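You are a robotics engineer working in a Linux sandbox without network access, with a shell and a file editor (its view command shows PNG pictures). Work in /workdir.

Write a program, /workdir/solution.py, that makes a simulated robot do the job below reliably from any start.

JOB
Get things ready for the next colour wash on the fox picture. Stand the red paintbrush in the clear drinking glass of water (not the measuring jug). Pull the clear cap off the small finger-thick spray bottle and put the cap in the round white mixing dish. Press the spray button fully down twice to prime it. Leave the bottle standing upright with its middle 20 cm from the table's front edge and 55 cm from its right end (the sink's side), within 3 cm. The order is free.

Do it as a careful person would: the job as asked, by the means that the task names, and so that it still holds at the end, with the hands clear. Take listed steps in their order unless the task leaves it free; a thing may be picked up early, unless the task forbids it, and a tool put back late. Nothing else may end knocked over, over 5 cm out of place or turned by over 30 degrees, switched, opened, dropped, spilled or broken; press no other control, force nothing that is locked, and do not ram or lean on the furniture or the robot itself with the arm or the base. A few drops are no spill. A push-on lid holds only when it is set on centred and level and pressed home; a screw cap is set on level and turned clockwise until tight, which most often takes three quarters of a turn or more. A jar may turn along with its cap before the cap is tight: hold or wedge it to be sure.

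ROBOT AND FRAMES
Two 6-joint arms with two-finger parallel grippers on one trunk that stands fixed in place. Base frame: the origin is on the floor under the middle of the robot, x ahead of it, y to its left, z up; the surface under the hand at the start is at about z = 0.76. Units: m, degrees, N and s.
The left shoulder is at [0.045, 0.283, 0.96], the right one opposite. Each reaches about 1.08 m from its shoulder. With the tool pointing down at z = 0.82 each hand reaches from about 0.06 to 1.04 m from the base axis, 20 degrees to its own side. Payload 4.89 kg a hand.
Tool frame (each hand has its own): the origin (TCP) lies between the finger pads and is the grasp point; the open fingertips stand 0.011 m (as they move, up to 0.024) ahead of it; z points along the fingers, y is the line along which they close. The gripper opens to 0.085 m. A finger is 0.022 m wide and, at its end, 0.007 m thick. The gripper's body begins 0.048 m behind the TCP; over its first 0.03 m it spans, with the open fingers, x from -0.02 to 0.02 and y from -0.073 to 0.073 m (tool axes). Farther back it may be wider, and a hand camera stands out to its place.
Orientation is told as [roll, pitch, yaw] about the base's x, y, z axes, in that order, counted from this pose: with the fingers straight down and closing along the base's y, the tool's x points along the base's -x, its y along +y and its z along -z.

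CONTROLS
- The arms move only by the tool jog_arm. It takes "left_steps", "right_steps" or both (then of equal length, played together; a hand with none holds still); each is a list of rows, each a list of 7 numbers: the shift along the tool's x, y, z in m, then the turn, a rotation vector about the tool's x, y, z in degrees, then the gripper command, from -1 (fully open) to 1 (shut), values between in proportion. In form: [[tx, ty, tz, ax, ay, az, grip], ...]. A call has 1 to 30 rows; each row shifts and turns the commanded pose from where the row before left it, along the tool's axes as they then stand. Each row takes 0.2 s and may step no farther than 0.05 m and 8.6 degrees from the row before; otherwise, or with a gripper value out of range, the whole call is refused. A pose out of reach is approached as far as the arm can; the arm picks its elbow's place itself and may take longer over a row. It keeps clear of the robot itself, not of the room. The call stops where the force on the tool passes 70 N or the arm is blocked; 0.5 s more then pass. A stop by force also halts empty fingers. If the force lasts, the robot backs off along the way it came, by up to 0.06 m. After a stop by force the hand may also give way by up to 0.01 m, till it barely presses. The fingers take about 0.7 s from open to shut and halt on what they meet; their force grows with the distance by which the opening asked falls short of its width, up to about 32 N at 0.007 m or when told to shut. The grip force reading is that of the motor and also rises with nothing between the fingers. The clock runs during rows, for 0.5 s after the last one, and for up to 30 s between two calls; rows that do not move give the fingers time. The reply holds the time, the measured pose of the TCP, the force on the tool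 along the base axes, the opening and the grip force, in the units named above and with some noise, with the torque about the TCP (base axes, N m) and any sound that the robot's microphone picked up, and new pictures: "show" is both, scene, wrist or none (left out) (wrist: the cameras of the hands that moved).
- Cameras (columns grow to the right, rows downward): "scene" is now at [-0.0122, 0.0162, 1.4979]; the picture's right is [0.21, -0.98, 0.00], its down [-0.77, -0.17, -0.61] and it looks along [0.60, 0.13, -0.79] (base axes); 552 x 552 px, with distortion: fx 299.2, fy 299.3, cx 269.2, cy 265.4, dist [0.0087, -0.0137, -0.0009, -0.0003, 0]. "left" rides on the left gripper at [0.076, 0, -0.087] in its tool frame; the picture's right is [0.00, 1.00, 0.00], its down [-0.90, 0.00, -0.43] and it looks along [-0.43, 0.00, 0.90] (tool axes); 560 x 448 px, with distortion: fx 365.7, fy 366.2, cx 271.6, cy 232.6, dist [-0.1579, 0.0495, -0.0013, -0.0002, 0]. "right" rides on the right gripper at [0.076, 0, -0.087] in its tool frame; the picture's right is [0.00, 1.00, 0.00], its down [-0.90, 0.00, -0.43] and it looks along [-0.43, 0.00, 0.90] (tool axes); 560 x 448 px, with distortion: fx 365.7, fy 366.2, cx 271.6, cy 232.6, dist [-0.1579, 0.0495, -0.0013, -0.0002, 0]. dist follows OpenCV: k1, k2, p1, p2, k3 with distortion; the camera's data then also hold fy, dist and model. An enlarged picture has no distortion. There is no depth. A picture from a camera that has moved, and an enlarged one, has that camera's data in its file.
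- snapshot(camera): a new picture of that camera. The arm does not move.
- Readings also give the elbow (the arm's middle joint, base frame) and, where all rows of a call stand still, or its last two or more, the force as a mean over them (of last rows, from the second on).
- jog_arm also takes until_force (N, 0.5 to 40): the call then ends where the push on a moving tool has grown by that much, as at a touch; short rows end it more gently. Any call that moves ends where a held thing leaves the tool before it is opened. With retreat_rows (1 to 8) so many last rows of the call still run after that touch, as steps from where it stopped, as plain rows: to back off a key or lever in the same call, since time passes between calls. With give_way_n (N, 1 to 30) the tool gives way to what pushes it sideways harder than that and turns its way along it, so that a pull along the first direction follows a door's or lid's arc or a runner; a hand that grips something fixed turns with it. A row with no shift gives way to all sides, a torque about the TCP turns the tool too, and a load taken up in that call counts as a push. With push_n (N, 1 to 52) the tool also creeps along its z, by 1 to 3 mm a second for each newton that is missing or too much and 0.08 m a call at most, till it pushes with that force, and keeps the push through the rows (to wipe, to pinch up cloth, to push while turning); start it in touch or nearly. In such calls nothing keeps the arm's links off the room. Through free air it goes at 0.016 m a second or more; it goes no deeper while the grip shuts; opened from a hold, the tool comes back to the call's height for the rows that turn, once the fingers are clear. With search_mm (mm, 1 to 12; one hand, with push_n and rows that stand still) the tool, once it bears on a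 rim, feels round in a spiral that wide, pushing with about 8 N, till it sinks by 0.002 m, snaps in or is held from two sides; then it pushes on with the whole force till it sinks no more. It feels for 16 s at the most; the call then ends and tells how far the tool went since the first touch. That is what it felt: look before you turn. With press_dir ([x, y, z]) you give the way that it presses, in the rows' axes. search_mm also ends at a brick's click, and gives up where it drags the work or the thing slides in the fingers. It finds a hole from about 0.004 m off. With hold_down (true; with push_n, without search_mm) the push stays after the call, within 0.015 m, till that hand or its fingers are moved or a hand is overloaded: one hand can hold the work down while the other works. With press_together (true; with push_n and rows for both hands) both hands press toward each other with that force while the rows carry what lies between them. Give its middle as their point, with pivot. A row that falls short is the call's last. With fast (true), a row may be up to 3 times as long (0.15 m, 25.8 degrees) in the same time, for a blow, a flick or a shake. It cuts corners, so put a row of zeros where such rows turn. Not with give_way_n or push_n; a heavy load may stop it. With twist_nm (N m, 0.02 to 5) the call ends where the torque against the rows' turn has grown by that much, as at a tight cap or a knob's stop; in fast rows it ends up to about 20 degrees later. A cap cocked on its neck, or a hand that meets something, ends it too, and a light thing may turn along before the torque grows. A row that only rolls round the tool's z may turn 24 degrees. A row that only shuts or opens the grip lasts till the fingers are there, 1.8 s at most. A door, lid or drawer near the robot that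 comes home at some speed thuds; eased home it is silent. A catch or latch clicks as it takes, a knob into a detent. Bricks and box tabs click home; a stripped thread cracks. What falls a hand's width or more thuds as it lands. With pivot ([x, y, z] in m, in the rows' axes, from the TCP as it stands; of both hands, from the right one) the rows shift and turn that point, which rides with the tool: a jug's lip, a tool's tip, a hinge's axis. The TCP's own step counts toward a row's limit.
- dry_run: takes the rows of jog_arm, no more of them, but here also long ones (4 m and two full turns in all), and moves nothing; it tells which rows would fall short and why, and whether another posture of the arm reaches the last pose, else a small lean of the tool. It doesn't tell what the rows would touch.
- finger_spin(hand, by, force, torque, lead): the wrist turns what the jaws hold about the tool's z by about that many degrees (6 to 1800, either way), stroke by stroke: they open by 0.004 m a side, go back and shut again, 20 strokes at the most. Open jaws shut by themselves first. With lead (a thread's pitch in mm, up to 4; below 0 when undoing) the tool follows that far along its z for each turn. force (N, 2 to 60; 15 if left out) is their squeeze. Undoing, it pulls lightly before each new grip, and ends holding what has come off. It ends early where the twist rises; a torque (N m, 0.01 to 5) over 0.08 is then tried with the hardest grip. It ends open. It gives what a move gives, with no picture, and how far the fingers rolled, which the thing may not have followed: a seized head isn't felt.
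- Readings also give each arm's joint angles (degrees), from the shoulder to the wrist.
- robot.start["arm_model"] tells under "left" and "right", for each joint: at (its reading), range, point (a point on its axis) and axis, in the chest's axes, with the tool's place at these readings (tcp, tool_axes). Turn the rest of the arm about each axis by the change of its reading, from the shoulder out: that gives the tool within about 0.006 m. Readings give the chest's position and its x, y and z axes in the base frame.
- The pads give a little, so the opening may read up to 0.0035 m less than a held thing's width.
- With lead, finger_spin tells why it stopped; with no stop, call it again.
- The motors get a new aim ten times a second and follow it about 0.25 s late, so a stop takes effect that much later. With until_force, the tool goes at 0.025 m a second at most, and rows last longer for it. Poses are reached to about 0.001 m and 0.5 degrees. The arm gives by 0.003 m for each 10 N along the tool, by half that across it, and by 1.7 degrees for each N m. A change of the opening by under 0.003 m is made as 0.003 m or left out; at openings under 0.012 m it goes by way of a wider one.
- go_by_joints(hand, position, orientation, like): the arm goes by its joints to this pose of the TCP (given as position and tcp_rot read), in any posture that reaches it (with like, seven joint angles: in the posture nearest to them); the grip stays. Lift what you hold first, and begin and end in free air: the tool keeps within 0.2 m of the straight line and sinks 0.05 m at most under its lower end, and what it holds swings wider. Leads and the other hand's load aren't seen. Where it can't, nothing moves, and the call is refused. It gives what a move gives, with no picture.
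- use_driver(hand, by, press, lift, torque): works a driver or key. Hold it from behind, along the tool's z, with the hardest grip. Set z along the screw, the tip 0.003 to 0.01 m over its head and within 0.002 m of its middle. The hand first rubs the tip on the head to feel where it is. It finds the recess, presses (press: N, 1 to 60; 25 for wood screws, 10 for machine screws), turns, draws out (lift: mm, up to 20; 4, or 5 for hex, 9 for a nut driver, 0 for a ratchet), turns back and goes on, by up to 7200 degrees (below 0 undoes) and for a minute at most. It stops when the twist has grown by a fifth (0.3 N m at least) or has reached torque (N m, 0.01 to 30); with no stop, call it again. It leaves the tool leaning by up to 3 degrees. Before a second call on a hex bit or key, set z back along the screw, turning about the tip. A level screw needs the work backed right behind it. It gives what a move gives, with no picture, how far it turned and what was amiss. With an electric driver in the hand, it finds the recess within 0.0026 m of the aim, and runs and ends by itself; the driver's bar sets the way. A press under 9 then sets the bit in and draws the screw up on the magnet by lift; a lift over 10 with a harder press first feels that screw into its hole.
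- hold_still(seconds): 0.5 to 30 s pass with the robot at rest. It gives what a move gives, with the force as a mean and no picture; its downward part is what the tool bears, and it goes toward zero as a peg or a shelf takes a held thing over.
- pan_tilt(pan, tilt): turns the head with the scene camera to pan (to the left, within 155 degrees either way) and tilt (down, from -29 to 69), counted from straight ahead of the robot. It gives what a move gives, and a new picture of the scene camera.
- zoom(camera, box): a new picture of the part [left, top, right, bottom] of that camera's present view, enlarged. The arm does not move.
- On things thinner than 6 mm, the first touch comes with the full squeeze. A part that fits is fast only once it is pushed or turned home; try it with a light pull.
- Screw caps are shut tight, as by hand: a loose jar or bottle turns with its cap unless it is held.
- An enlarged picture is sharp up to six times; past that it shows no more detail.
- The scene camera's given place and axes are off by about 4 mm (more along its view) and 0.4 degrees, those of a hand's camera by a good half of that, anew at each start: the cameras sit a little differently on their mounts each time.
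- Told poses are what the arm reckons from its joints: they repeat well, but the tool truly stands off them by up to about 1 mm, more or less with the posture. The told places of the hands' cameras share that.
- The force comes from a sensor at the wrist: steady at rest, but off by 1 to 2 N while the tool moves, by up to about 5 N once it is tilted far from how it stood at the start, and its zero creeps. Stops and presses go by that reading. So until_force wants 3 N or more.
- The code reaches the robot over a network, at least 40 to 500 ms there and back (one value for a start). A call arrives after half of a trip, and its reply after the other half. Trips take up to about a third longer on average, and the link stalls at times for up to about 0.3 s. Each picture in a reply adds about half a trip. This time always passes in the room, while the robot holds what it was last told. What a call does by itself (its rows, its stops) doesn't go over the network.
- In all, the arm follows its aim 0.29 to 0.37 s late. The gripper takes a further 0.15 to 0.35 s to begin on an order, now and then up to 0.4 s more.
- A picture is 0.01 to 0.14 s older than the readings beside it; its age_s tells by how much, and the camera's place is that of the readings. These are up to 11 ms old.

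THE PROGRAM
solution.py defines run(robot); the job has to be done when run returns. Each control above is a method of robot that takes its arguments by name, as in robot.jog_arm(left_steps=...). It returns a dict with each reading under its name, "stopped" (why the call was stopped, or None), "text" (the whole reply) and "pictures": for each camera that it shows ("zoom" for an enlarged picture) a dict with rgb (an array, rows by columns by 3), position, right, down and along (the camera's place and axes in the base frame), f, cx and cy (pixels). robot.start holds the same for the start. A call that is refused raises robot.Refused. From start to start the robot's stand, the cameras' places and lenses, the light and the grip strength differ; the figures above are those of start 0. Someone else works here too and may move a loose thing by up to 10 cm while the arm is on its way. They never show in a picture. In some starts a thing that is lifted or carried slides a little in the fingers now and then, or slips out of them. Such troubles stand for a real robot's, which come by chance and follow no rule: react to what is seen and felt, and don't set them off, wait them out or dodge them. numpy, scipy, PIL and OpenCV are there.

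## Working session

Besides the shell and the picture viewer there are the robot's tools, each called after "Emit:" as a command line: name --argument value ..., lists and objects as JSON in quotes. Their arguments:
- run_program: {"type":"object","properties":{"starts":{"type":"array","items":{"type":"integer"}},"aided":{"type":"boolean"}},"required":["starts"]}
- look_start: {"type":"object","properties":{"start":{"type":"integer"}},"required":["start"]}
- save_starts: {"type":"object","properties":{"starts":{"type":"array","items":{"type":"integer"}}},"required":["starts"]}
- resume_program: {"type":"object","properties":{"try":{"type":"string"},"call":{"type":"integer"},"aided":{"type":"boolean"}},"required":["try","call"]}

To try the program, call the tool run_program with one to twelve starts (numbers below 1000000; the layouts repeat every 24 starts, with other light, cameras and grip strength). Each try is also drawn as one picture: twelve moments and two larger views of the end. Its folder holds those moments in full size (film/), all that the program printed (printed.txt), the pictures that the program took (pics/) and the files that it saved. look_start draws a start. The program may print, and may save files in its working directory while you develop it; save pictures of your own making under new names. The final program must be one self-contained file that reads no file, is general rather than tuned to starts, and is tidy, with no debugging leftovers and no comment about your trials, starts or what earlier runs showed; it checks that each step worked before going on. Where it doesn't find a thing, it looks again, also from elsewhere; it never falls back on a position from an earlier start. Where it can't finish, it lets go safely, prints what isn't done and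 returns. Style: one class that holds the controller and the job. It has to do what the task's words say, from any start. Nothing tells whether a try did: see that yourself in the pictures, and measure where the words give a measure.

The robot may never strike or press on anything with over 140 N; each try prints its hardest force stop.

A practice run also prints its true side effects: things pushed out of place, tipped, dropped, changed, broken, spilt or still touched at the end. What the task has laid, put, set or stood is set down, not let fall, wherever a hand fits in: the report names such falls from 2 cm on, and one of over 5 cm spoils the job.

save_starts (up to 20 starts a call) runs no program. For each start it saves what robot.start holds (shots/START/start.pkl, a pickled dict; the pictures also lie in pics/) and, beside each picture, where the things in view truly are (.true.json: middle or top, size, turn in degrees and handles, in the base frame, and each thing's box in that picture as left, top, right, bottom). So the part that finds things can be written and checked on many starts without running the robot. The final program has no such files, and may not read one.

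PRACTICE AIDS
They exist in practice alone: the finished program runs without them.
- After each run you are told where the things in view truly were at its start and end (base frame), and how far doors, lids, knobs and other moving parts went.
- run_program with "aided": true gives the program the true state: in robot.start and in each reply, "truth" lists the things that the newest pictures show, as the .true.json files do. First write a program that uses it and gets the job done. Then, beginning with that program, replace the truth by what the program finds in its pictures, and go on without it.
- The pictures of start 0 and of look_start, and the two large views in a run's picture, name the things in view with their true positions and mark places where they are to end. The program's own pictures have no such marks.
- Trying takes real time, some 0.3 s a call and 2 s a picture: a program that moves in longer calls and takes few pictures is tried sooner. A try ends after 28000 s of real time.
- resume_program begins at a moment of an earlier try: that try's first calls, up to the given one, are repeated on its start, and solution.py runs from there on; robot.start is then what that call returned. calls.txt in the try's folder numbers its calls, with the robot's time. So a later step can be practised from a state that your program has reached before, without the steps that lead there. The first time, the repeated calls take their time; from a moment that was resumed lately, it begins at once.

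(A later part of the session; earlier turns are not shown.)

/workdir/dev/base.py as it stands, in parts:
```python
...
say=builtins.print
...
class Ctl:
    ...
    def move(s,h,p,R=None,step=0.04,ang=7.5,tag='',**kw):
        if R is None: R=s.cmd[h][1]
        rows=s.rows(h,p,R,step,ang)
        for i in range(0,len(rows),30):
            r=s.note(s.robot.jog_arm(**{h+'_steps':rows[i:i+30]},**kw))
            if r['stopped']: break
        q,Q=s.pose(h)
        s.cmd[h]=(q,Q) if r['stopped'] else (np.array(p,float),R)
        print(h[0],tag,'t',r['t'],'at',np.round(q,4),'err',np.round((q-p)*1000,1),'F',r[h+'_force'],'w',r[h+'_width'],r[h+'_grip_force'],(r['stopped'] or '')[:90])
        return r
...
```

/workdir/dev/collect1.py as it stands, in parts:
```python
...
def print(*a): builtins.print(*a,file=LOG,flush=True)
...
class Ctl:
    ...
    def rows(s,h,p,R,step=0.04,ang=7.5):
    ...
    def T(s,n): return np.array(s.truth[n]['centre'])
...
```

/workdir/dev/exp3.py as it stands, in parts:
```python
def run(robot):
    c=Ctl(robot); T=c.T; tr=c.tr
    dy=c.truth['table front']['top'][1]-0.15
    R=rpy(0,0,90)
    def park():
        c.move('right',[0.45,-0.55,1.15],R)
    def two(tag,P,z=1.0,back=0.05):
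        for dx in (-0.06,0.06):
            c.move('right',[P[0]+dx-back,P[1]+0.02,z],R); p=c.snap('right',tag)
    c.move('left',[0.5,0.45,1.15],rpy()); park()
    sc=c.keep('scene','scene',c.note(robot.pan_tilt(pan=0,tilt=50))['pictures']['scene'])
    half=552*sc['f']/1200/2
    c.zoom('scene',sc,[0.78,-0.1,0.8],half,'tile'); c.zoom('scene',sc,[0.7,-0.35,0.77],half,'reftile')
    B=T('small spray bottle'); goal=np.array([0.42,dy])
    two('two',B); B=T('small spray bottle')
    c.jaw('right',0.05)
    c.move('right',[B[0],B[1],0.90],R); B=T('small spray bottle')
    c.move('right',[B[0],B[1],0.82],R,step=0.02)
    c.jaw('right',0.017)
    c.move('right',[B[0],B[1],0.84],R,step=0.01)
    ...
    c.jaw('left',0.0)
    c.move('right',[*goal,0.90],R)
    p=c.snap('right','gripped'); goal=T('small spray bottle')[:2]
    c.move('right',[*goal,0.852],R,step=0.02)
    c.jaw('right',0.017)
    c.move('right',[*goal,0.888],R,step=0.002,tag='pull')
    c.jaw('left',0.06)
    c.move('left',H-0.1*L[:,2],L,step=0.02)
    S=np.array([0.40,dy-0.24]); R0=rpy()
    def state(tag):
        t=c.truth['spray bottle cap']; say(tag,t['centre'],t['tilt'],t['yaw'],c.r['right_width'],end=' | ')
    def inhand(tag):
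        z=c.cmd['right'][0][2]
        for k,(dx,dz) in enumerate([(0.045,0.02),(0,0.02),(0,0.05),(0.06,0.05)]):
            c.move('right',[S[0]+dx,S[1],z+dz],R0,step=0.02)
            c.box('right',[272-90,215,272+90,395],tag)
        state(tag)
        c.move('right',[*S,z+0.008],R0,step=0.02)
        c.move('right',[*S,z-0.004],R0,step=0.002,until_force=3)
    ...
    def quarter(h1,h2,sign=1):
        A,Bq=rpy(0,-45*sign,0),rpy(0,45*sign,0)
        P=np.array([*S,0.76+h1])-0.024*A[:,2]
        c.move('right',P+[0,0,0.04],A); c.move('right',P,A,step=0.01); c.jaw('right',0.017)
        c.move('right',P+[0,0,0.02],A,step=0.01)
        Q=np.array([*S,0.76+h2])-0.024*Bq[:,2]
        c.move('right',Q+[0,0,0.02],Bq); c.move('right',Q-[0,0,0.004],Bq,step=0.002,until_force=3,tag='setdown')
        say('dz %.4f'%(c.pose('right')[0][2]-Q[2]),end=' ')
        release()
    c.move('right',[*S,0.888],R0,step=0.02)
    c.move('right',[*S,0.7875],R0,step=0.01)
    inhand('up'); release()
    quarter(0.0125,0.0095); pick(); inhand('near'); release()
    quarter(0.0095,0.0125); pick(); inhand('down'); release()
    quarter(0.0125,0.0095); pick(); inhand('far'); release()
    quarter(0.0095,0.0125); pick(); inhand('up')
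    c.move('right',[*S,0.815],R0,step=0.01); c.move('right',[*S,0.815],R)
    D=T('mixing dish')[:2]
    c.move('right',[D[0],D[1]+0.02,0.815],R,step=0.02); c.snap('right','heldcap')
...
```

Emit:
run_program --starts '[11,13,15,18,20]' --aided true

```text
start 11: the program ran to its end; ended at 251 s after 149 calls; force stops 1, the hardest at 78 N; side effects: none; picture: runs/013_start11/film.png
truly, at the start (base frame, m): red paintbrush middle [0.563, 0.033, 0.764], turned -57.0 degrees; water glass middle [0.79, -0.039, 0.817], turned -90.0 degrees; small spray bottle middle [0.772, -0.132, 0.798], turned -90.0 degrees; spray button middle [0.772, -0.132, 0.841], slid to -0.0 (shut 0.0, open 0.005); table front top [0.345, 0.05, 0.76], turned -90.0 degrees; clear ruler middle [0.612, 0.255, 0.761], turned -60.0 degrees; dark red pen cap middle [0.635, 0.262, 0.764], turned -146.0 degrees; dark red felt pen middle [0.674, 0.204, 0.764], turned -146.0 degrees; scarlet felt pen middle [0.673, 0.272, 0.764], turned -157.0 degrees; salmon pen cap middle [0.677, 0.293, 0.764], turned -145.0 degrees; scarlet pen cap middle [0.646, 0.337, 0.764], turned -157.0 degrees; salmon felt pen middle [0.716, 0.235, 0.764], turned -145.0 degrees; painted fox card middle [0.68, 0.07, 0.76], turned -92.0 degrees; orange felt pen middle [0.732, 0.174, 0.764], turned 28.0 degrees; pencil middle [0.49, 0.38, 0.764], turned -87.0 degrees; blank card middle [0.585, -0.25, 0.76], turned -93.0 degrees
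truly, at the end (base frame, m): red paintbrush middle [0.563, 0.033, 0.764], turned -57.0 degrees; water glass middle [0.79, -0.039, 0.817], turned -90.0 degrees; small spray bottle middle [0.419, -0.099, 0.798], turned -90.0 degrees; spray button middle [0.419, -0.099, 0.841], slid to -0.0 (shut 0.0, open 0.005); table front top [0.345, 0.05, 0.76], turned -90.0 degrees; painted fox card middle [0.68, 0.07, 0.76], turned -92.0 degrees; blank card middle [0.585, -0.25, 0.76], turned -93.0 degrees; spray bottle cap middle [0.399, -0.339, 0.772], turned -180.0 degrees; clear ruler middle [0.612, 0.255, 0.761], turned -60.0 degrees; dark red felt pen middle [0.674, 0.204, 0.764], turned -146.0 degrees; dark red pen cap middle [0.635, 0.262, 0.764], turned -146.0 degrees; orange paint pan middle [0.715, -0.242, 0.766], turned -90.0 degrees; fineliner middle [0.787, 0.028, 0.765], turned 150.0 degrees; orange felt pen middle [0.732, 0.174, 0.764], turned 28.0 degrees; paper ball middle [0.53, -0.58, 0.775], turned -70.0 degrees; orange pen cap middle [0.765, 0.112, 0.764], turned 28.0 degrees
truly, parts that move: spray button slides from 0 (shut) to 5 (open) mm: -0 at the start, -0 to -0 on the way, -0 at the end; fan rotor turns from 0 (shut) to 360 (open) degrees: 0 at the start, 0 to 0 on the way, 0 at the end; fan switch slides from 0 (shut) to 12 (open) mm: 0 at the start, 0 to 0 on the way, 0 at the end
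up [0.459, -0.339, 0.823] 0 -180.0 0.0191 | dz 0.0202 near [0.399, -0.339, 0.772] 0 -180.0 0.0175 | dz 0.0223 down [0.399, -0.339, 0.772] 0 -180.0 0.0172 | dz 0.0226 far [0.399, -0.339, 0.772] 0 -180.0 0.0172 | dz 0.0243 up [0.399, -0.339, 0.772] 0 -180.0 0.0172 | end [0.399, -0.339, 0.772] 0 -180.0 0.0499 |

start 13: the program ran to its end; ended at 228 s after 149 calls; force stops 1, the hardest at 80 N; side effects: none; picture: runs/013_start13/film.png
truly, at the start (base frame, m): red paintbrush middle [0.563, 0.034, 0.764], turned -57.0 degrees; water glass middle [0.79, -0.039, 0.817], turned -90.0 degrees; small spray bottle middle [0.772, -0.132, 0.798], turned -90.0 degrees; spray button middle [0.772, -0.132, 0.841], slid to -0.0 (shut 0.0, open 0.005); table front top [0.345, 0.05, 0.76], turned -90.0 degrees; blank card middle [0.585, -0.25, 0.76], turned -93.0 degrees
truly, at the end (base frame, m): red paintbrush middle [0.563, 0.034, 0.764], turned -57.0 degrees; water glass middle [0.79, -0.039, 0.817], turned -90.0 degrees; small spray bottle middle [0.419, -0.1, 0.798], turned -90.0 degrees; spray button middle [0.419, -0.1, 0.841], slid to -0.0 (shut 0.0, open 0.005); table front top [0.345, 0.05, 0.76], turned -90.0 degrees; painted fox card middle [0.68, 0.07, 0.76], turned -92.0 degrees; blank card middle [0.585, -0.25, 0.76], turned -93.0 degrees; spray bottle cap middle [0.399, -0.34, 0.772], turned 180.0 degrees; clear ruler middle [0.612, 0.255, 0.761], turned -60.0 degrees; dark red felt pen middle [0.673, 0.204, 0.764], turned -146.0 degrees; dark red pen cap middle [0.635, 0.262, 0.764], turned -146.0 degrees; orange paint pan middle [0.715, -0.242, 0.766], turned -90.0 degrees; fineliner middle [0.787, 0.028, 0.765], turned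 150.0 degrees; orange felt pen middle [0.732, 0.174, 0.764], turned 28.0 degrees; paper ball middle [0.53, -0.58, 0.775], turned -70.0 degrees; orange pen cap middle [0.765, 0.112, 0.764], turned 28.0 degrees
truly, parts that move: spray button slides from 0 (shut) to 5 (open) mm: -0 at the start, -0 to -0 on the way, -0 at the end; fan rotor turns from 0 (shut) to 360 (open) degrees: 0 at the start, 0 to 0 on the way, 0 at the end; fan switch slides from 0 (shut) to 12 (open) mm: 0 at the start, 0 to 0 on the way, 0 at the end
up [0.458, -0.34, 0.823] 0 180.0 0.0192 | dz 0.0189 near [0.399, -0.34, 0.772] 0 180.0 0.0172 | dz 0.0215 down [0.399, -0.34, 0.772] 0 180.0 0.0172 | dz 0.0218 far [0.399, -0.34, 0.772] 0 180.0 0.0172 | dz 0.0229 up [0.399, -0.34, 0.772] 0 180.0 0.0172 | end [0.399, -0.34, 0.772] 0 180.0 0.0504 |

start 15: the program ran to its end; ended at 232 s after 149 calls; force stops 1, the hardest at 108 N; side effects: none; picture: runs/013_start15/film.png
truly, at the start (base frame, m): red paintbrush middle [0.563, 0.033, 0.764], turned -57.0 degrees; water glass middle [0.79, -0.039, 0.817], turned -90.0 degrees; small spray bottle middle [0.772, -0.132, 0.798], turned -90.0 degrees; spray button middle [0.772, -0.132, 0.841], slid to -0.0 (shut 0.0, open 0.005); table front top [0.345, 0.05, 0.76], turned -90.0 degrees; blank card middle [0.585, -0.25, 0.76], turned -93.0 degrees; spray bottle cap middle [0.772, -0.132, 0.837], turned -90.0 degrees; orange paint pan middle [0.715, -0.242, 0.766], turned -90.0 degrees; yellow paint pan middle [0.715, -0.28, 0.766], turned -50.0 degrees; red paint pan middle [0.715, -0.318, 0.766], turned -10.0 degrees; paint tin middle [0.735, -0.28, 0.766], turned -90.0 degrees; brown paint pan middle [0.755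, -0.242, 0.766], turned 30.0 degrees; blue paint pan middle [0.755, -0.28, 0.766], turned 70.0 degrees; green paint pan middle [0.755, -0.318, 0.766], turned 110.0 degrees
truly, at the end (base frame, m): red paintbrush middle [0.563, 0.033, 0.764], turned -57.0 degrees; water glass middle [0.79, -0.039, 0.817], turned -90.0 degrees; small spray bottle middle [0.42, -0.099, 0.798], turned -90.0 degrees; spray button middle [0.42, -0.099, 0.841], slid to -0.0 (shut 0.0, open 0.005); table front top [0.345, 0.05, 0.76], turned -90.0 degrees; painted fox card middle [0.68, 0.07, 0.76], turned -92.0 degrees; blank card middle [0.585, -0.25, 0.76], turned -93.0 degrees; spray bottle cap middle [0.402, -0.34, 0.772], turned -180.0 degrees; clear ruler middle [0.612, 0.255, 0.761], turned -60.0 degrees; dark red felt pen middle [0.674, 0.204, 0.764], turned -146.0 degrees; dark red pen cap middle [0.635, 0.262, 0.764], turned -146.0 degrees; orange paint pan middle [0.715, -0.242, 0.766], turned -90.0 degrees; fineliner middle [0.787, 0.028, 0.765], turned 150.0 degrees; orange felt pen middle [0.732, 0.174, 0.764], turned 28.0 degrees; orange pen cap middle [0.765, 0.112, 0.764], turned 28.0 degrees; paper ball middle [0.53, -0.58, 0.775], turned -70.0 degrees
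truly, parts that move: spray button slides from 0 (shut) to 5 (open) mm: -0 at the start, -0 to -0 on the way, -0 at the end; fan rotor turns from 0 (shut) to 360 (open) degrees: 0 at the start, 0 to 0 on the way, 0 at the end; fan switch slides from 0 (shut) to 12 (open) mm: 0 at the start, 0 to 0 on the way, 0 at the end
up [0.462, -0.34, 0.823] 0 -180.0 0.0192 | dz 0.0192 near [0.402, -0.34, 0.772] 0 -180.0 0.0173 | dz 0.0231 down [0.402, -0.34, 0.772] 0 -180.0 0.0173 | dz 0.0229 far [0.402, -0.34, 0.772] 0 -180.0 0.0173 | dz 0.0242 up [0.402, -0.34, 0.772] 0 -180.0 0.0173 | end [0.402, -0.34, 0.772] 0 -180.0 0.0503 |

start 18: the program ran to its end; ended at 234 s after 149 calls; force stops 1, the hardest at 79 N; side effects: none; picture: runs/013_start18/film.png
truly, at the start (base frame, m): red paintbrush middle [0.563, 0.083, 0.764], turned -57.0 degrees; water glass middle [0.79, 0.011, 0.817], turned -90.0 degrees; small spray bottle middle [0.772, -0.082, 0.798], turned -90.0 degrees; spray button middle [0.772, -0.082, 0.841], slid to -0.0 (shut 0.0, open 0.005); table front top [0.345, 0.1, 0.76], turned -90.0 degrees; blank card middle [0.585, -0.2, 0.76], turned -93.0 degrees; yellow paint pan middle [0.715, -0.23, 0.766], turned -50.0 degrees; orange paint pan middle [0.715, -0.192, 0.766], turned -90.0 degrees; red paint pan middle [0.715, -0.268, 0.766], turned -10.0 degrees; spray bottle cap middle [0.772, -0.082, 0.837], turned -90.0 degrees; paint tin middle [0.735, -0.23, 0.766], turned -90.0 degrees; blue paint pan middle [0.755, -0.23, 0.766], turned 70.0 degrees; brown paint pan middle [0.755, -0.192, 0.766], turned 30.0 degrees; green paint pan middle [0.755, -0.268, 0.766], turned 110.0 degrees; clear ruler middle [0.612, 0.305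, 0.761], turned -60.0 degrees; dark red felt pen middle [0.674, 0.254, 0.764], turned -146.0 degrees
truly, at the end (base frame, m): red paintbrush middle [0.563, 0.083, 0.764], turned -57.0 degrees; water glass middle [0.79, 0.011, 0.817], turned -90.0 degrees; small spray bottle middle [0.418, -0.05, 0.798], turned -90.0 degrees; spray button middle [0.418, -0.05, 0.841], slid to -0.0 (shut 0.0, open 0.005); table front top [0.345, 0.1, 0.76], turned -90.0 degrees; painted fox card middle [0.68, 0.12, 0.76], turned -92.0 degrees; blank card middle [0.585, -0.2, 0.76], turned -93.0 degrees; spray bottle cap middle [0.401, -0.291, 0.772], turned 180.0 degrees; clear ruler middle [0.612, 0.305, 0.761], turned -60.0 degrees; dark red felt pen middle [0.674, 0.254, 0.764], turned -146.0 degrees; dark red pen cap middle [0.635, 0.312, 0.764], turned -146.0 degrees; orange paint pan middle [0.715, -0.192, 0.766], turned -90.0 degrees; fineliner middle [0.787, 0.078, 0.765], turned 150.0 degrees; paper ball middle [0.53, -0.53, 0.775], turned -70.0 degrees; orange felt pen middle [0.732, 0.224, 0.764], turned 28.0 degrees; orange pen cap middle [0.765, 0.162, 0.764], turned 28.0 degrees
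truly, parts that move: spray button slides from 0 (shut) to 5 (open) mm: -0 at the start, -0 to -0 on the way, -0 at the end; fan rotor turns from 0 (shut) to 360 (open) degrees: 0 at the start, 0 to 0 on the way, 0 at the end
up [0.461, -0.291, 0.823] 0 180.0 0.0192 | dz 0.0229 near [0.401, -0.291, 0.772] 0 180.0 0.0177 | dz 0.0265 down [0.401, -0.291, 0.772] 0 180.0 0.0172 | dz 0.0267 far [0.401, -0.291, 0.772] 0 180.0 0.0172 | dz 0.0276 up [0.401, -0.291, 0.772] 0 180.0 0.0172 | end [0.401, -0.291, 0.772] 0 180.0 0.0504 |

start 20: the program ran to its end; ended at 238 s after 149 calls; force stops 1, the hardest at 91 N; side effects: atomiser/cap tipped; picture: runs/013_start20/film.png
truly, at the start (base frame, m): red paintbrush middle [0.563, 0.083, 0.764], turned -57.0 degrees; water glass middle [0.79, 0.011, 0.817], turned -90.0 degrees; small spray bottle middle [0.772, -0.082, 0.798], turned -90.0 degrees; spray button middle [0.772, -0.082, 0.841], slid to -0.0 (shut 0.0, open 0.005); table front top [0.345, 0.1, 0.76], turned -90.0 degrees; clear ruler middle [0.612, 0.305, 0.761], turned -60.0 degrees; dark red felt pen middle [0.674, 0.254, 0.764], turned -146.0 degrees; painted fox card middle [0.68, 0.12, 0.76], turned -92.0 degrees; dark red pen cap middle [0.635, 0.312, 0.764], turned -146.0 degrees; blank card middle [0.585, -0.2, 0.76], turned -93.0 degrees; scarlet felt pen middle [0.674, 0.322, 0.764], turned -157.0 degrees; orange felt pen middle [0.732, 0.224, 0.764], turned 28.0 degrees; salmon felt pen middle [0.716, 0.285, 0.764], turned -145.0 degrees; salmon pen cap middle [0.677, 0.343, 0.764], turned -145.0 degrees
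truly, at the end (base frame, m): red paintbrush middle [0.563, 0.083, 0.764], turned -57.0 degrees; water glass middle [0.79, 0.011, 0.817], turned -90.0 degrees; small spray bottle middle [0.418, -0.05, 0.798], turned -90.0 degrees; spray button middle [0.418, -0.05, 0.841], slid to -0.0 (shut 0.0, open 0.005); table front top [0.345, 0.1, 0.76], turned -90.0 degrees; painted fox card middle [0.68, 0.12, 0.76], turned -92.0 degrees; blank card middle [0.585, -0.2, 0.76], turned -93.0 degrees; spray bottle cap middle [0.336, -0.256, 0.77], turned -153.0 degrees; clear ruler middle [0.612, 0.305, 0.761], turned -60.0 degrees; dark red felt pen middle [0.674, 0.254, 0.764], turned -146.0 degrees; dark red pen cap middle [0.635, 0.312, 0.764], turned -146.0 degrees; orange paint pan middle [0.715, -0.192, 0.766], turned -90.0 degrees; fineliner middle [0.787, 0.078, 0.765], turned 150.0 degrees; orange felt pen middle [0.732, 0.224, 0.764], turned 28.0 degrees; paper ball middle [0.53, -0.53, 0.775], turned -70.0 degrees; orange pen cap middle [0.765, 0.162, 0.764], turned 28.0 degrees
truly, parts that move: spray button slides from 0 (shut) to 5 (open) mm: -0 at the start, -0 to -0 on the way, -0 at the end; fan rotor turns from 0 (shut) to 360 (open) degrees: 0 at the start, 0 to 0 on the way, 0 at the end
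up [0.336, -0.256, 0.77] 90 -153.0 0.0168 | dz 0.0190 near [0.336, -0.256, 0.77] 90 -153.0 0.0168 | dz 0.0224 down [0.336, -0.256, 0.77] 90 -153.0 0.0168 | dz 0.0223 far [0.336, -0.256, 0.77] 90 -153.0 0.0164 | dz 0.0235 up [0.336, -0.256, 0.77] 90 -153.0 0.0164 | end [0.336, -0.256, 0.77] 90 -153.0 0.0504 |
```

```bash
cd /workdir && grep -n -A16 "^r pull" runs/013_start13/log.txt | tail -3 | cut -c1-140; sed -n '36,48p' runs/013_start13/log.txt | cut -c1-190; echo; grep -A8 "^r pull" runs/013_start20/log.txt | cut -c1-190; ls runs/013_start13/film
```

```text
39-r  t 77.8 at [ 0.3916 -0.3401  0.8269] err [ 8.6 -0.1 37.4] F [-1.0, -0.6, 0.6] w 0.0404 0.1 
40-r jaw 0.017 t 79.1 w 0.0172 0.0 F [-0.7, -0.4, 0.5] None
41-r  t 80.5 at [ 0.4004 -0.3399  0.8455] err [17.4  0.1 36. ] F [-1.5, 0.1, 0.3] w 0.0172 0.1 
r jaw 0.04 t 73.9 w 0.0404 0.1 F [0.4, -0.2, 0.1] None
r  t 75.3 at [ 0.3988 -0.3398  0.8264] err [ 0.   0.2 -0.6] F [0.6, 0.5, -1.0] w 0.0404 0.0 
r  t 76.8 at [ 0.3925 -0.3399  0.8279] err [ 9.5  0.1 -1.6] F [-0.9, -0.4, 0.5] w 0.0404 0.0 
r  t 77.8 at [ 0.3916 -0.3401  0.8269] err [ 8.6 -0.1 37.4] F [-1.0, -0.6, 0.6] w 0.0404 0.1 
r jaw 0.017 t 79.1 w 0.0172 0.0 F [-0.7, -0.4, 0.5] None
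r  t 80.5 at [ 0.4004 -0.3399  0.8455] err [17.4  0.1 36. ] F [-1.5, 0.1, 0.3] w 0.0172 0.1 
r  t 83.8 at [ 0.4303 -0.3396  0.8276] err [13.3  0.4 21.1] F [3.6, 1.3, 0.9] w 0.0172 0.0 
r setdown t 87.2 at [ 0.4196 -0.3396  0.8054] err [ 2.6  0.4 22.9] F [3.8, 0.9, 1.1] w 0.0172 0.0 
r jaw 0.04 t 88.7 w 0.0404 0.1 F [3.6, 0.7, 1.4] None
r  t 90.1 at [ 0.4365 -0.3398  0.8414] err [19.5  0.2 18.9] F [3.9, 1.2, 0.2] w 0.0404 0.1 
r  t 92.2 at [ 0.4206 -0.34    0.8473] err [20.6 -0.  27.3] F [2.1, 0.4, -0.5] w 0.0404 0.1 
r  t 93.8 at [ 0.4056 -0.34    0.8172] err [ 5.6 -0.  30.2] F [2.1, 0.9, -0.6] w 0.0404 0.1 
r jaw 0.017 t 95.3 w 0.0172 0.0 F [2.2, 0.7, -0.5] None

r pull t 54.6 at [ 0.4178 -0.05    0.8885] err [-0.2  0.   0.5] F [-0.8, -0.2, 0.4] w 0.0192 17.2 
l jaw 0.06 t 56.2 w 0.0604 0.1 F [1.6, 0.1, -0.9] None
l  t 58.0 at [0.4184 0.0264 0.8649] err [-0.6  0.  -0.5] F [1.0, 0.0, -1.8] w 0.0604 0.0 
   HEARD thud
r  t 61.0 at [ 0.4029 -0.2571  0.8884] err [ 2.9 32.9  0.4] F [-0.8, -0.2, 0.8] w 0.0168 0.0 stopped in row 12 (right hand): the held thing left the tool; the commanded pose is now th
r  t 64.0 at [ 0.3998 -0.2896  0.7872] err [-0.2  0.4 -0.3] F [-1.1, 0.2, 1.2] w 0.0168 0.1 
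r  t 65.5 at [ 0.4448 -0.2895  0.807 ] err [-0.2  0.5 -0.5] F [-0.6, -0.1, 0.8] w 0.0168 0.0 
r  t 67.2 at [ 0.4    -0.2898  0.8071] err [ 0.   0.2 -0.4] F [0.0, 0.0, 0.5] w 0.0168 0.0 
r  t 68.7 at [ 0.3999 -0.2896  0.8374] err [-0.1  0.4 -0.1] F [-0.4, 0.2, 0.4] w 0.0168 0.0 
00_0s.png
01_13s.png
02_30s.png
03_48s.png
04_66s.png
05_84s.png
06_101s.png
07_121s.png
08_144s.png
09_169s.png
10_200s.png
11_228s.png
```

View /workdir/runs/013_start13/film.png

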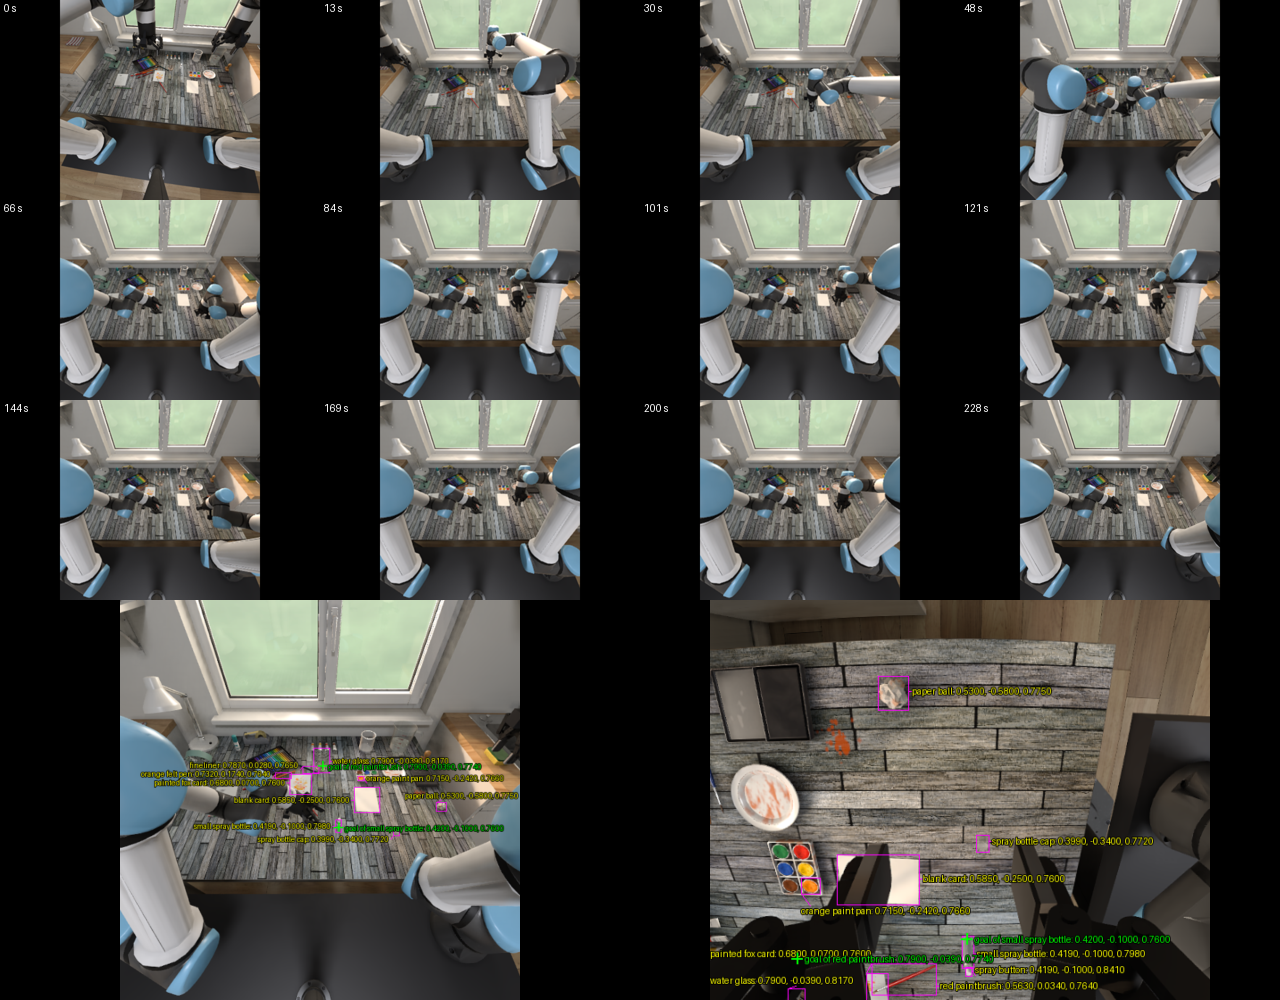

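```bash
cd /workdir && grep -B4 -A2 -E "passed|70 N|over 70|blocked|force on the tool (was|pass|rose)" runs/013_start13/log.txt | cut -c1-200 | head -30; grep "stopped" runs/013_start13/log.txt | cut -c1-200
cat > solution.py <<'EOF'
import numpy as np
from scipy.spatial.transform import Rotation as Rot
DOWN = np.diag([-1.0, 1.0, -1.0])
def rpy(r=0,p=0,y=0): return Rot.from_euler('xyz',[r,p,y],degrees=True).as_matrix()@DOWN
def run(robot):
    s=robot.start
    def test(h,way):
        p=np.array(s[h+'_position']); R=rpy(*s[h+'_tcp_rot']); rows=[]
        for q,Q in way:
            rows.append([*map(float,R.T@(np.array(q)-p)),*map(float,np.degrees(Rot.from_matrix(R.T@Q).as_rotvec())),-1.0]); p,R=np.array(q),Q
        r=robot.dry_run(**{h+'_steps':rows}); return r
    r=test('right',[([0.4,-0.3,0.83],rpy(0,-45,0))]); print(list(r),r['text'])
    for S in ([0.40,-0.24],[0.40,-0.34],[0.45,-0.24],[0.45,-0.34],[0.35,-0.3]):
        r=test('right',[([*S,0.83],rpy(0,0,90)),([*S,0.785],rpy(0,-45,90)),([*S,0.785],rpy(0,45,90))]); print(S,r['text'][:110])
    for P,z in (([0.87,0.0],0.9),([0.87,0.0],0.82),([0.82,0.06],0.9),([0.84,0.02],1.0),([0.80,0.02],1.0),([0.76,0.1],1.0),([0.85,-0.4],1.0)):
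        r=test('right',[([*P,z],rpy(0,0,90))]); print(P,z,r['text'][:110])
    for P in ([0.89,0.03,1.03],[0.89,-0.07,1.03],[0.8,-0.17,1.03],[0.8,-0.17,0.9],[0.7,0.15,0.9]):
        r=test('left',[([0.56,0.1,1.0],rpy(0,72,105)),(P,rpy(0,72,105))]); print(P,r['text'][:110])
EOF
```

```text
r  t 204.2 at [ 0.4103 -0.3397  0.8283] err [10.3  0.3 33.3] F [2.3, 0.3, -0.8] w 0.0172 0.1 
r  t 206.4 at [ 0.4052 -0.3395  0.8177] err [ 5.2  0.5 34.7] F [2.3, 0.1, -0.6] w 0.0172 0.0 
r  t 207.9 at [ 0.4196 -0.3398  0.8464] err [19.6  0.2 31.4] F [1.9, 0.4, -0.9] w 0.0172 0.0 
r  t 211.1 at [ 0.4196 -0.3398  0.8462] err [19.6  0.2 31.2] F [2.2, 0.5, -0.6] w 0.0172 0.1 
r  t 214.7 at [ 0.5871 -0.37    0.7774] err [-162.9   30.   -37.6] F [1.0, 1.5, 3.7] w 0.0156 0.0 stopped in row 12 (right hand): the force on the tool passed its limit at 80 N (the readin
r  t 217.5 at [ 0.748  -0.4199  0.8171] err [-2.   0.1  2.1] F [0.1, 0.3, -0.7] w 0.0172 0.0 
r  t 221.7 at [ 0.7486 -0.4202  0.7891] err [-1.4 -0.2  9.1] F [0.4, 0.6, 0.5] w 0.0172 0.2 stopped in row 18 (right hand): the force on the tool changed by as much as was asked; the
r  t 27.5 at [ 0.4192 -0.0997  0.8201] err [-0.8  0.3 10.1] F [0.1, -0.2, 0.9] w 0.0196 20.0 stopped in row 9 (right hand): the force on the tool changed by as much as was asked; the 
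r  t 72.3 at [ 0.3988 -0.34    0.787 ] err [-1.2 -0.   3.5] F [0.1, 0.1, -0.1] w 0.0192 20.2 stopped in row 7 (right hand): the force on the tool changed by as much as was asked; the 
r  t 214.7 at [ 0.5871 -0.37    0.7774] err [-162.9   30.   -37.6] F [1.0, 1.5, 3.7] w 0.0156 0.0 stopped in row 12 (right hand): the force on the tool passed its limit at 80 N (the readin
r  t 221.7 at [ 0.7486 -0.4202  0.7891] err [-1.4 -0.2  9.1] F [0.4, 0.6, 0.5] w 0.0172 0.2 stopped in row 18 (right hand): the force on the tool changed by as much as was asked; the
```

Emit:
run_program --starts '[13]' --aided true

```text
start 13: the program ran to its end; ended at 2 s after 18 calls; force stops 0; side effects: none; picture: runs/014_start13/film.png
truly, at the start (base frame, m): red paintbrush middle [0.563, 0.034, 0.764], turned -57.0 degrees; water glass middle [0.79, -0.039, 0.817], turned -90.0 degrees; small spray bottle middle [0.772, -0.132, 0.798], turned -90.0 degrees; spray button middle [0.772, -0.132, 0.841], slid to -0.0 (shut 0.0, open 0.005); table front top [0.345, 0.05, 0.76], turned -90.0 degrees; blank card middle [0.585, -0.25, 0.76], turned -93.0 degrees
truly, at the end (base frame, m): red paintbrush middle [0.563, 0.034, 0.764], turned -57.0 degrees; water glass middle [0.79, -0.039, 0.817], turned -90.0 degrees; small spray bottle middle [0.772, -0.132, 0.798], turned -90.0 degrees; spray button middle [0.772, -0.132, 0.841], slid to -0.0 (shut 0.0, open 0.005); table front top [0.345, 0.05, 0.76], turned -90.0 degrees; blank card middle [0.585, -0.25, 0.76], turned -93.0 degrees
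truly, parts that move: spray button slides from 0 (shut) to 5 (open) mm: -0 at the start, -0 to -0 on the way, -0 at the end
['stopped', 'text', 'right hand would fall short', 'truth', 'pictures'] right hand would fall short: row 1 (row 1: the arm would meet the robot's body; short by 0.074 m and 10.0 degrees; no clear posture reaches the last pose from here; it does with the tool turned by [7.0, 11.0, 8.0] degrees about the base axes)
[0.4, -0.24] every row is in reach
[0.4, -0.34] every row is in reach
[0.45, -0.24] every row is in reach
[0.45, -0.34] every row is in reach
[0.35, -0.3] every row is in reach
[0.87, 0.0] 0.9 right hand would fall short: row 1 (row 1: joint 3 at its end (1 is at the shoulder); short by 0.007 m and 1.0
[0.87, 0.0] 0.82 every row is in reach
[0.82, 0.06] 0.9 every row is in reach
[0.84, 0.02] 1.0 right hand would fall short: row 1 (row 1: joint 3 at its end (1 is at the shoulder); short by 0.022 m and 4.0
[0.8, 0.02] 1.0 every row is in reach
[0.76, 0.1] 1.0 every row is in reach
[0.85, -0.4] 1.0 every row is in reach
[0.89, 0.03, 1.03] every row is in reach
[0.89, -0.07, 1.03] every row is in reach
[0.8, -0.17, 1.03] every row is in reach
[0.8, -0.17, 0.9] every row is in reach
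[0.7, 0.15, 0.9] every row is in reach
```

```bash
cd /workdir && python3 - <<'EOF'
s=open('dev/base.py').read()
s=s.replace("s.cmd[h]=(q,Q) if r['stopped'] else (np.array(p,float),R)","off=np.linalg.norm(q-p)>0.005 and tag!='press'\n        if off and not r['stopped']: say('SHORT',p,q,r['text'][:200]); raise RuntimeError('short')\n        s.cmd[h]=(q,Q) if r['stopped'] else (np.array(p,float),R)")
open('dev/base.py','w').write(s)
s=open('dev/exp3.py').read()
s=s.replace("R0=rpy()","R0=R").replace("[S[0]+dx,S[1],z+dz]","[S[0],S[1]+dx,z+dz]").replace("rpy(0,-45*sign,0),rpy(0,45*sign,0)","rpy(0,-45*sign,90),rpy(0,45*sign,90)")
s=s.replace("    c.move('right',[*S,0.888],R0,step=0.02)\n","    c.move('left',[0.5,0.45,1.15],rpy())\n    if c.move('right',[*S,0.888],R0,step=0.02)['stopped']: return\n")
open('dev/exp3.py','w').write(s)
EOF
cat dev/base.py dev/exp3.py > solution.py
```

```text
(no output)
```

Emit:
run_program --starts '[11,13,15,18,19]' --aided true

```text
start 11: the program ran to its end; ended at 251 s after 150 calls; force stops 0; side effects: none; picture: runs/015_start11/film.png
truly, at the start (base frame, m): red paintbrush middle [0.563, 0.033, 0.764], turned -57.0 degrees; water glass middle [0.79, -0.039, 0.817], turned -90.0 degrees; small spray bottle middle [0.772, -0.132, 0.798], turned -90.0 degrees; spray button middle [0.772, -0.132, 0.841], slid to -0.0 (shut 0.0, open 0.005); table front top [0.345, 0.05, 0.76], turned -90.0 degrees; clear ruler middle [0.612, 0.255, 0.761], turned -60.0 degrees; dark red pen cap middle [0.635, 0.262, 0.764], turned -146.0 degrees; dark red felt pen middle [0.674, 0.204, 0.764], turned -146.0 degrees; scarlet felt pen middle [0.673, 0.272, 0.764], turned -157.0 degrees; salmon pen cap middle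 [0.677, 0.293, 0.764], turned -145.0 degrees; scarlet pen cap middle [0.646, 0.337, 0.764], turned -157.0 degrees; salmon felt pen middle [0.716, 0.235, 0.764], turned -145.0 degrees; painted fox card middle [0.68, 0.07, 0.76], turned -92.0 degrees; orange felt pen middle [0.732, 0.174, 0.764], turned 28.0 degrees; pencil middle [0.49, 0.38, 0.764], turned -87.0 degrees; blank card middle [0.585, -0.25, 0.76], turned -93.0 degrees
truly, at the end (base frame, m): red paintbrush middle [0.563, 0.033, 0.764], turned -57.0 degrees; water glass middle [0.79, -0.039, 0.817], turned -90.0 degrees; small spray bottle middle [0.419, -0.1, 0.798], turned -90.0 degrees; spray button middle [0.419, -0.1, 0.841], slid to -0.0 (shut 0.0, open 0.005); table front top [0.345, 0.05, 0.76], turned -90.0 degrees; fan rotor middle [0.748, 0.555, 0.875], turned to 0.0 degrees (shut 0.0, open 360.0); paper ball middle [0.53, -0.58, 0.775], turned -70.0 degrees; pencil middle [0.49, 0.38, 0.764], turned -87.0 degrees; pencil sketch card middle [0.59, 0.428, 0.76], turned -86.0 degrees; scarlet pen cap middle [0.646, 0.337, 0.764], turned -157.0 degrees; fan switch middle [0.734, 0.537, 0.788], slid to 0.0 (shut 0.0, open 0.012); sponge middle [0.7, -0.835, 0.926]; dark red pen cap middle [0.635, 0.262, 0.764], turned -146.0 degrees; clear ruler middle [0.612, 0.255, 0.761], turned -60.0 degrees
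truly, parts that move: spray button slides from 0 (shut) to 5 (open) mm: -0 at the start, -0 to -0 on the way, -0 at the end; fan rotor turns from 0 (shut) to 360 (open) degrees: 0 at the start, 0 to 0 on the way, 0 at the end; fan switch slides from 0 (shut) to 12 (open) mm: 0 at the start, 0 to 0 on the way, 0 at the end
up [0.399, -0.28, 0.824] 0 -90.0 0.0191 | dz -0.0011 near [0.4, -0.279, 0.82] 90 -178.0 0.0191 | dz 0.0007 down [0.399, -0.279, 0.822] 180 90.0 0.0191 | dz 0.0004 far [0.399, -0.279, 0.82] 90 5.0 0.0191 | dz 0.0016 up [0.399, -0.279, 0.822] 0 -90.0 0.0191 | end [0.749, -0.418, 0.777] 0 -90.0 0.0503 |

start 13: the program ran to its end; ended at 231 s after 150 calls; force stops 0; side effects: none; picture: runs/015_start13/film.png
truly, at the start (base frame, m): red paintbrush middle [0.563, 0.034, 0.764], turned -57.0 degrees; water glass middle [0.79, -0.039, 0.817], turned -90.0 degrees; small spray bottle middle [0.772, -0.132, 0.798], turned -90.0 degrees; spray button middle [0.772, -0.132, 0.841], slid to -0.0 (shut 0.0, open 0.005); table front top [0.345, 0.05, 0.76], turned -90.0 degrees; blank card middle [0.585, -0.25, 0.76], turned -93.0 degrees
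truly, at the end (base frame, m): red paintbrush middle [0.563, 0.034, 0.764], turned -57.0 degrees; water glass middle [0.79, -0.039, 0.817], turned -90.0 degrees; small spray bottle middle [0.419, -0.1, 0.798], turned -90.0 degrees; spray button middle [0.419, -0.1, 0.841], slid to -0.0 (shut 0.0, open 0.005); table front top [0.345, 0.05, 0.76], turned -90.0 degrees; fan rotor middle [0.748, 0.555, 0.875], turned to 0.0 degrees (shut 0.0, open 360.0); paper ball middle [0.53, -0.58, 0.775], turned -70.0 degrees; pencil middle [0.49, 0.38, 0.764], turned -87.0 degrees; pencil sketch card middle [0.59, 0.428, 0.76], turned -86.0 degrees; scarlet pen cap middle [0.646, 0.337, 0.764], turned -157.0 degrees; fan switch middle [0.734, 0.537, 0.788], slid to 0.0 (shut 0.0, open 0.012); sponge middle [0.7, -0.835, 0.926]; dark red pen cap middle [0.635, 0.262, 0.764], turned -146.0 degrees; clear ruler middle [0.612, 0.255, 0.761], turned -60.0 degrees
truly, parts that move: spray button slides from 0 (shut) to 5 (open) mm: -0 at the start, -0 to -0 on the way, -0 at the end; fan rotor turns from 0 (shut) to 360 (open) degrees: 0 at the start, 0 to 0 on the way, 0 at the end; fan switch slides from 0 (shut) to 12 (open) mm: 0 at the start, 0 to 0 on the way, 0 at the end
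up [0.4, -0.28, 0.823] 0 -90.0 0.0192 | dz -0.0003 near [0.4, -0.279, 0.82] 90 -129.0 0.0192 | dz 0.0007 down [0.4, -0.279, 0.823] 180 90.0 0.0192 | dz 0.0002 far [0.4, -0.279, 0.82] 90 -12.0 0.0192 | dz 0.0008 up [0.4, -0.28, 0.822] 0 -90.0 0.0192 | end [0.749, -0.42, 0.777] 0 -90.0 0.0504 |

start 15: the program ran to its end; ended at 233 s after 150 calls; force stops 0; side effects: none; picture: runs/015_start15/film.png
truly, at the start (base frame, m): red paintbrush middle [0.563, 0.033, 0.764], turned -57.0 degrees; water glass middle [0.79, -0.039, 0.817], turned -90.0 degrees; small spray bottle middle [0.772, -0.132, 0.798], turned -90.0 degrees; spray button middle [0.772, -0.132, 0.841], slid to -0.0 (shut 0.0, open 0.005); table front top [0.345, 0.05, 0.76], turned -90.0 degrees; blank card middle [0.585, -0.25, 0.76], turned -93.0 degrees; spray bottle cap middle [0.772, -0.132, 0.837], turned -90.0 degrees; orange paint pan middle [0.715, -0.242, 0.766], turned -90.0 degrees; yellow paint pan middle [0.715, -0.28, 0.766], turned -50.0 degrees; red paint pan middle [0.715, -0.318, 0.766], turned -10.0 degrees; paint tin middle [0.735, -0.28, 0.766], turned -90.0 degrees; brown paint pan middle [0.755, -0.242, 0.766], turned 30.0 degrees; blue paint pan middle [0.755, -0.28, 0.766], turned 70.0 degrees; green paint pan middle [0.755, -0.318, 0.766], turned 110.0 degrees
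truly, at the end (base frame, m): red paintbrush middle [0.563, 0.033, 0.764], turned -57.0 degrees; water glass middle [0.79, -0.039, 0.817], turned -90.0 degrees; small spray bottle middle [0.42, -0.099, 0.798], turned -90.0 degrees; spray button middle [0.42, -0.099, 0.841], slid to -0.0 (shut 0.0, open 0.005); table front top [0.345, 0.05, 0.76], turned -90.0 degrees; fan rotor middle [0.748, 0.555, 0.875], turned to 0.0 degrees (shut 0.0, open 360.0); paper ball middle [0.53, -0.58, 0.775], turned -70.0 degrees; pencil middle [0.49, 0.38, 0.764], turned -87.0 degrees; pencil sketch card middle [0.59, 0.428, 0.76], turned -86.0 degrees; scarlet pen cap middle [0.646, 0.337, 0.764], turned -157.0 degrees; sponge middle [0.7, -0.835, 0.926]; fan switch middle [0.734, 0.537, 0.788], slid to 0.0 (shut 0.0, open 0.012); dark red pen cap middle [0.635, 0.262, 0.764], turned -146.0 degrees; clear ruler middle [0.612, 0.255, 0.761], turned -60.0 degrees
truly, parts that move: spray button slides from 0 (shut) to 5 (open) mm: -0 at the start, -0 to -0 on the way, -0 at the end; fan rotor turns from 0 (shut) to 360 (open) degrees: 0 at the start, 0 to 0 on the way, 0 at the end; fan switch slides from 0 (shut) to 12 (open) mm: 0 at the start, 0 to 0 on the way, 0 at the end
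up [0.401, -0.279, 0.823] 0 -90.0 0.0192 | dz 0.0009 near [0.4, -0.279, 0.82] 90 -21.0 0.0192 | dz 0.0011 down [0.4, -0.279, 0.823] 180 90.0 0.0192 | dz 0.0006 far [0.4, -0.279, 0.819] 90 -136.0 0.0192 | dz 0.0004 up [0.4, -0.28, 0.823] 0 -90.0 0.0192 | end [0.749, -0.419, 0.777] 0 -90.0 0.0503 |

start 18: the program ran to its end; ended at 237 s after 150 calls; force stops 0; side effects: none; picture: runs/015_start18/film.png
truly, at the start (base frame, m): red paintbrush middle [0.563, 0.083, 0.764], turned -57.0 degrees; water glass middle [0.79, 0.011, 0.817], turned -90.0 degrees; small spray bottle middle [0.772, -0.082, 0.798], turned -90.0 degrees; spray button middle [0.772, -0.082, 0.841], slid to -0.0 (shut 0.0, open 0.005); table front top [0.345, 0.1, 0.76], turned -90.0 degrees; blank card middle [0.585, -0.2, 0.76], turned -93.0 degrees; yellow paint pan middle [0.715, -0.23, 0.766], turned -50.0 degrees; orange paint pan middle [0.715, -0.192, 0.766], turned -90.0 degrees; red paint pan middle [0.715, -0.268, 0.766], turned -10.0 degrees; spray bottle cap middle [0.772, -0.082, 0.837], turned -90.0 degrees; paint tin middle [0.735, -0.23, 0.766], turned -90.0 degrees; blue paint pan middle [0.755, -0.23, 0.766], turned 70.0 degrees; brown paint pan middle [0.755, -0.192, 0.766], turned 30.0 degrees; green paint pan middle [0.755, -0.268, 0.766], turned 110.0 degrees; clear ruler middle [0.612, 0.305, 0.761], turned -60.0 degrees; dark red felt pen middle [0.674, 0.254, 0.764], turned -146.0 degrees
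truly, at the end (base frame, m): red paintbrush middle [0.563, 0.083, 0.764], turned -57.0 degrees; water glass middle [0.79, 0.011, 0.817], turned -90.0 degrees; small spray bottle middle [0.419, -0.05, 0.798], turned -90.0 degrees; spray button middle [0.419, -0.05, 0.841], slid to -0.0 (shut 0.0, open 0.005); table front top [0.345, 0.1, 0.76], turned -90.0 degrees; paper ball middle [0.53, -0.53, 0.775], turned -70.0 degrees; pencil middle [0.49, 0.43, 0.764], turned -87.0 degrees; pencil sketch card middle [0.59, 0.478, 0.76], turned -86.0 degrees; fan rotor middle [0.748, 0.605, 0.875], turned to 0.0 degrees (shut 0.0, open 360.0); sponge middle [0.7, -0.785, 0.926]; scarlet pen cap middle [0.646, 0.387, 0.764], turned -157.0 degrees; clear ruler middle [0.612, 0.305, 0.761], turned -60.0 degrees; dark red pen cap middle [0.635, 0.312, 0.764], turned -146.0 degrees; salmon pen cap middle [0.677, 0.343, 0.764], turned -145.0 degrees; scarlet felt pen middle [0.674, 0.322, 0.764], turned -157.0 degrees
truly, parts that move: spray button slides from 0 (shut) to 5 (open) mm: -0 at the start, -0 to -0 on the way, -0 at the end; fan rotor turns from 0 (shut) to 360 (open) degrees: 0 at the start, 0 to 0 on the way, 0 at the end
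up [0.4, -0.23, 0.823] 0 -90.0 0.0192 | dz 0.0000 near [0.399, -0.229, 0.82] 90 -171.0 0.0192 | dz 0.0011 down [0.4, -0.23, 0.823] 180 90.0 0.0192 | dz 0.0002 far [0.4, -0.229, 0.82] 90 47.0 0.0192 | dz 0.0008 up [0.4, -0.23, 0.822] 0 -90.0 0.0192 | end [0.749, -0.368, 0.777] 0 -90.0 0.0504 |

start 19: the program ran to its end; ended at 244 s after 150 calls; force stops 0; side effects: none; picture: runs/015_start19/film.png
truly, at the start (base frame, m): red paintbrush middle [0.563, 0.034, 0.764], turned -57.0 degrees; water glass middle [0.79, -0.039, 0.817], turned -90.0 degrees; small spray bottle middle [0.772, -0.132, 0.798], turned -90.0 degrees; spray button middle [0.772, -0.132, 0.841], slid to -0.0 (shut 0.0, open 0.005); table front top [0.345, 0.05, 0.76], turned -90.0 degrees; clear ruler middle [0.612, 0.255, 0.761], turned -60.0 degrees; blank card middle [0.585, -0.25, 0.76], turned -93.0 degrees; dark red pen cap middle [0.635, 0.262, 0.764], turned -146.0 degrees; dark red felt pen middle [0.673, 0.204, 0.764], turned -146.0 degrees; red paint pan middle [0.715, -0.318, 0.766], turned -10.0 degrees; painted fox card middle [0.68, 0.07, 0.76], turned -92.0 degrees; scarlet felt pen middle [0.673, 0.273, 0.764], turned -157.0 degrees; yellow paint pan middle [0.715, -0.28, 0.766], turned -50.0 degrees; orange felt pen middle [0.732, 0.174, 0.764], turned 28.0 degrees; salmon pen cap middle [0.677, 0.293, 0.764], turned -145.0 degrees; salmon felt pen middle [0.716, 0.235, 0.764], turned -145.0 degrees
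truly, at the end (base frame, m): red paintbrush middle [0.563, 0.034, 0.764], turned -57.0 degrees; water glass middle [0.79, -0.039, 0.817], turned -90.0 degrees; small spray bottle middle [0.419, -0.1, 0.798], turned -89.0 degrees; spray button middle [0.419, -0.1, 0.841], slid to -0.0 (shut 0.0, open 0.005); table front top [0.345, 0.05, 0.76], turned -90.0 degrees; fan rotor middle [0.748, 0.555, 0.875], turned to 0.0 degrees (shut 0.0, open 360.0); paper ball middle [0.53, -0.58, 0.775], turned -70.0 degrees; pencil middle [0.49, 0.38, 0.764], turned -87.0 degrees; pencil sketch card middle [0.59, 0.428, 0.76], turned -86.0 degrees; scarlet pen cap middle [0.646, 0.337, 0.764], turned -157.0 degrees; fan switch middle [0.734, 0.537, 0.788], slid to 0.0 (shut 0.0, open 0.012); sponge middle [0.7, -0.835, 0.926]; dark red pen cap middle [0.635, 0.262, 0.764], turned -146.0 degrees; clear ruler middle [0.612, 0.255, 0.761], turned -60.0 degrees
truly, parts that move: spray button slides from 0 (shut) to 5 (open) mm: -0 at the start, -0 to -0 on the way, -0 at the end; fan rotor turns from 0 (shut) to 360 (open) degrees: 0 at the start, 0 to 0 on the way, 0 at the end; fan switch slides from 0 (shut) to 12 (open) mm: 0 at the start, 0 to 0 on the way, 0 at the end
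up [0.399, -0.28, 0.823] 0 -90.0 0.0192 | dz -0.0002 near [0.4, -0.278, 0.819] 90 96.0 0.0192 | dz 0.0008 down [0.4, -0.279, 0.822] 180 91.0 0.0192 | dz 0.0009 far [0.399, -0.28, 0.819] 90 17.0 0.0192 | dz 0.0009 up [0.399, -0.28, 0.822] 0 -90.0 0.0192 | end [0.749, -0.418, 0.777] 0 -90.0 0.0504 |
```

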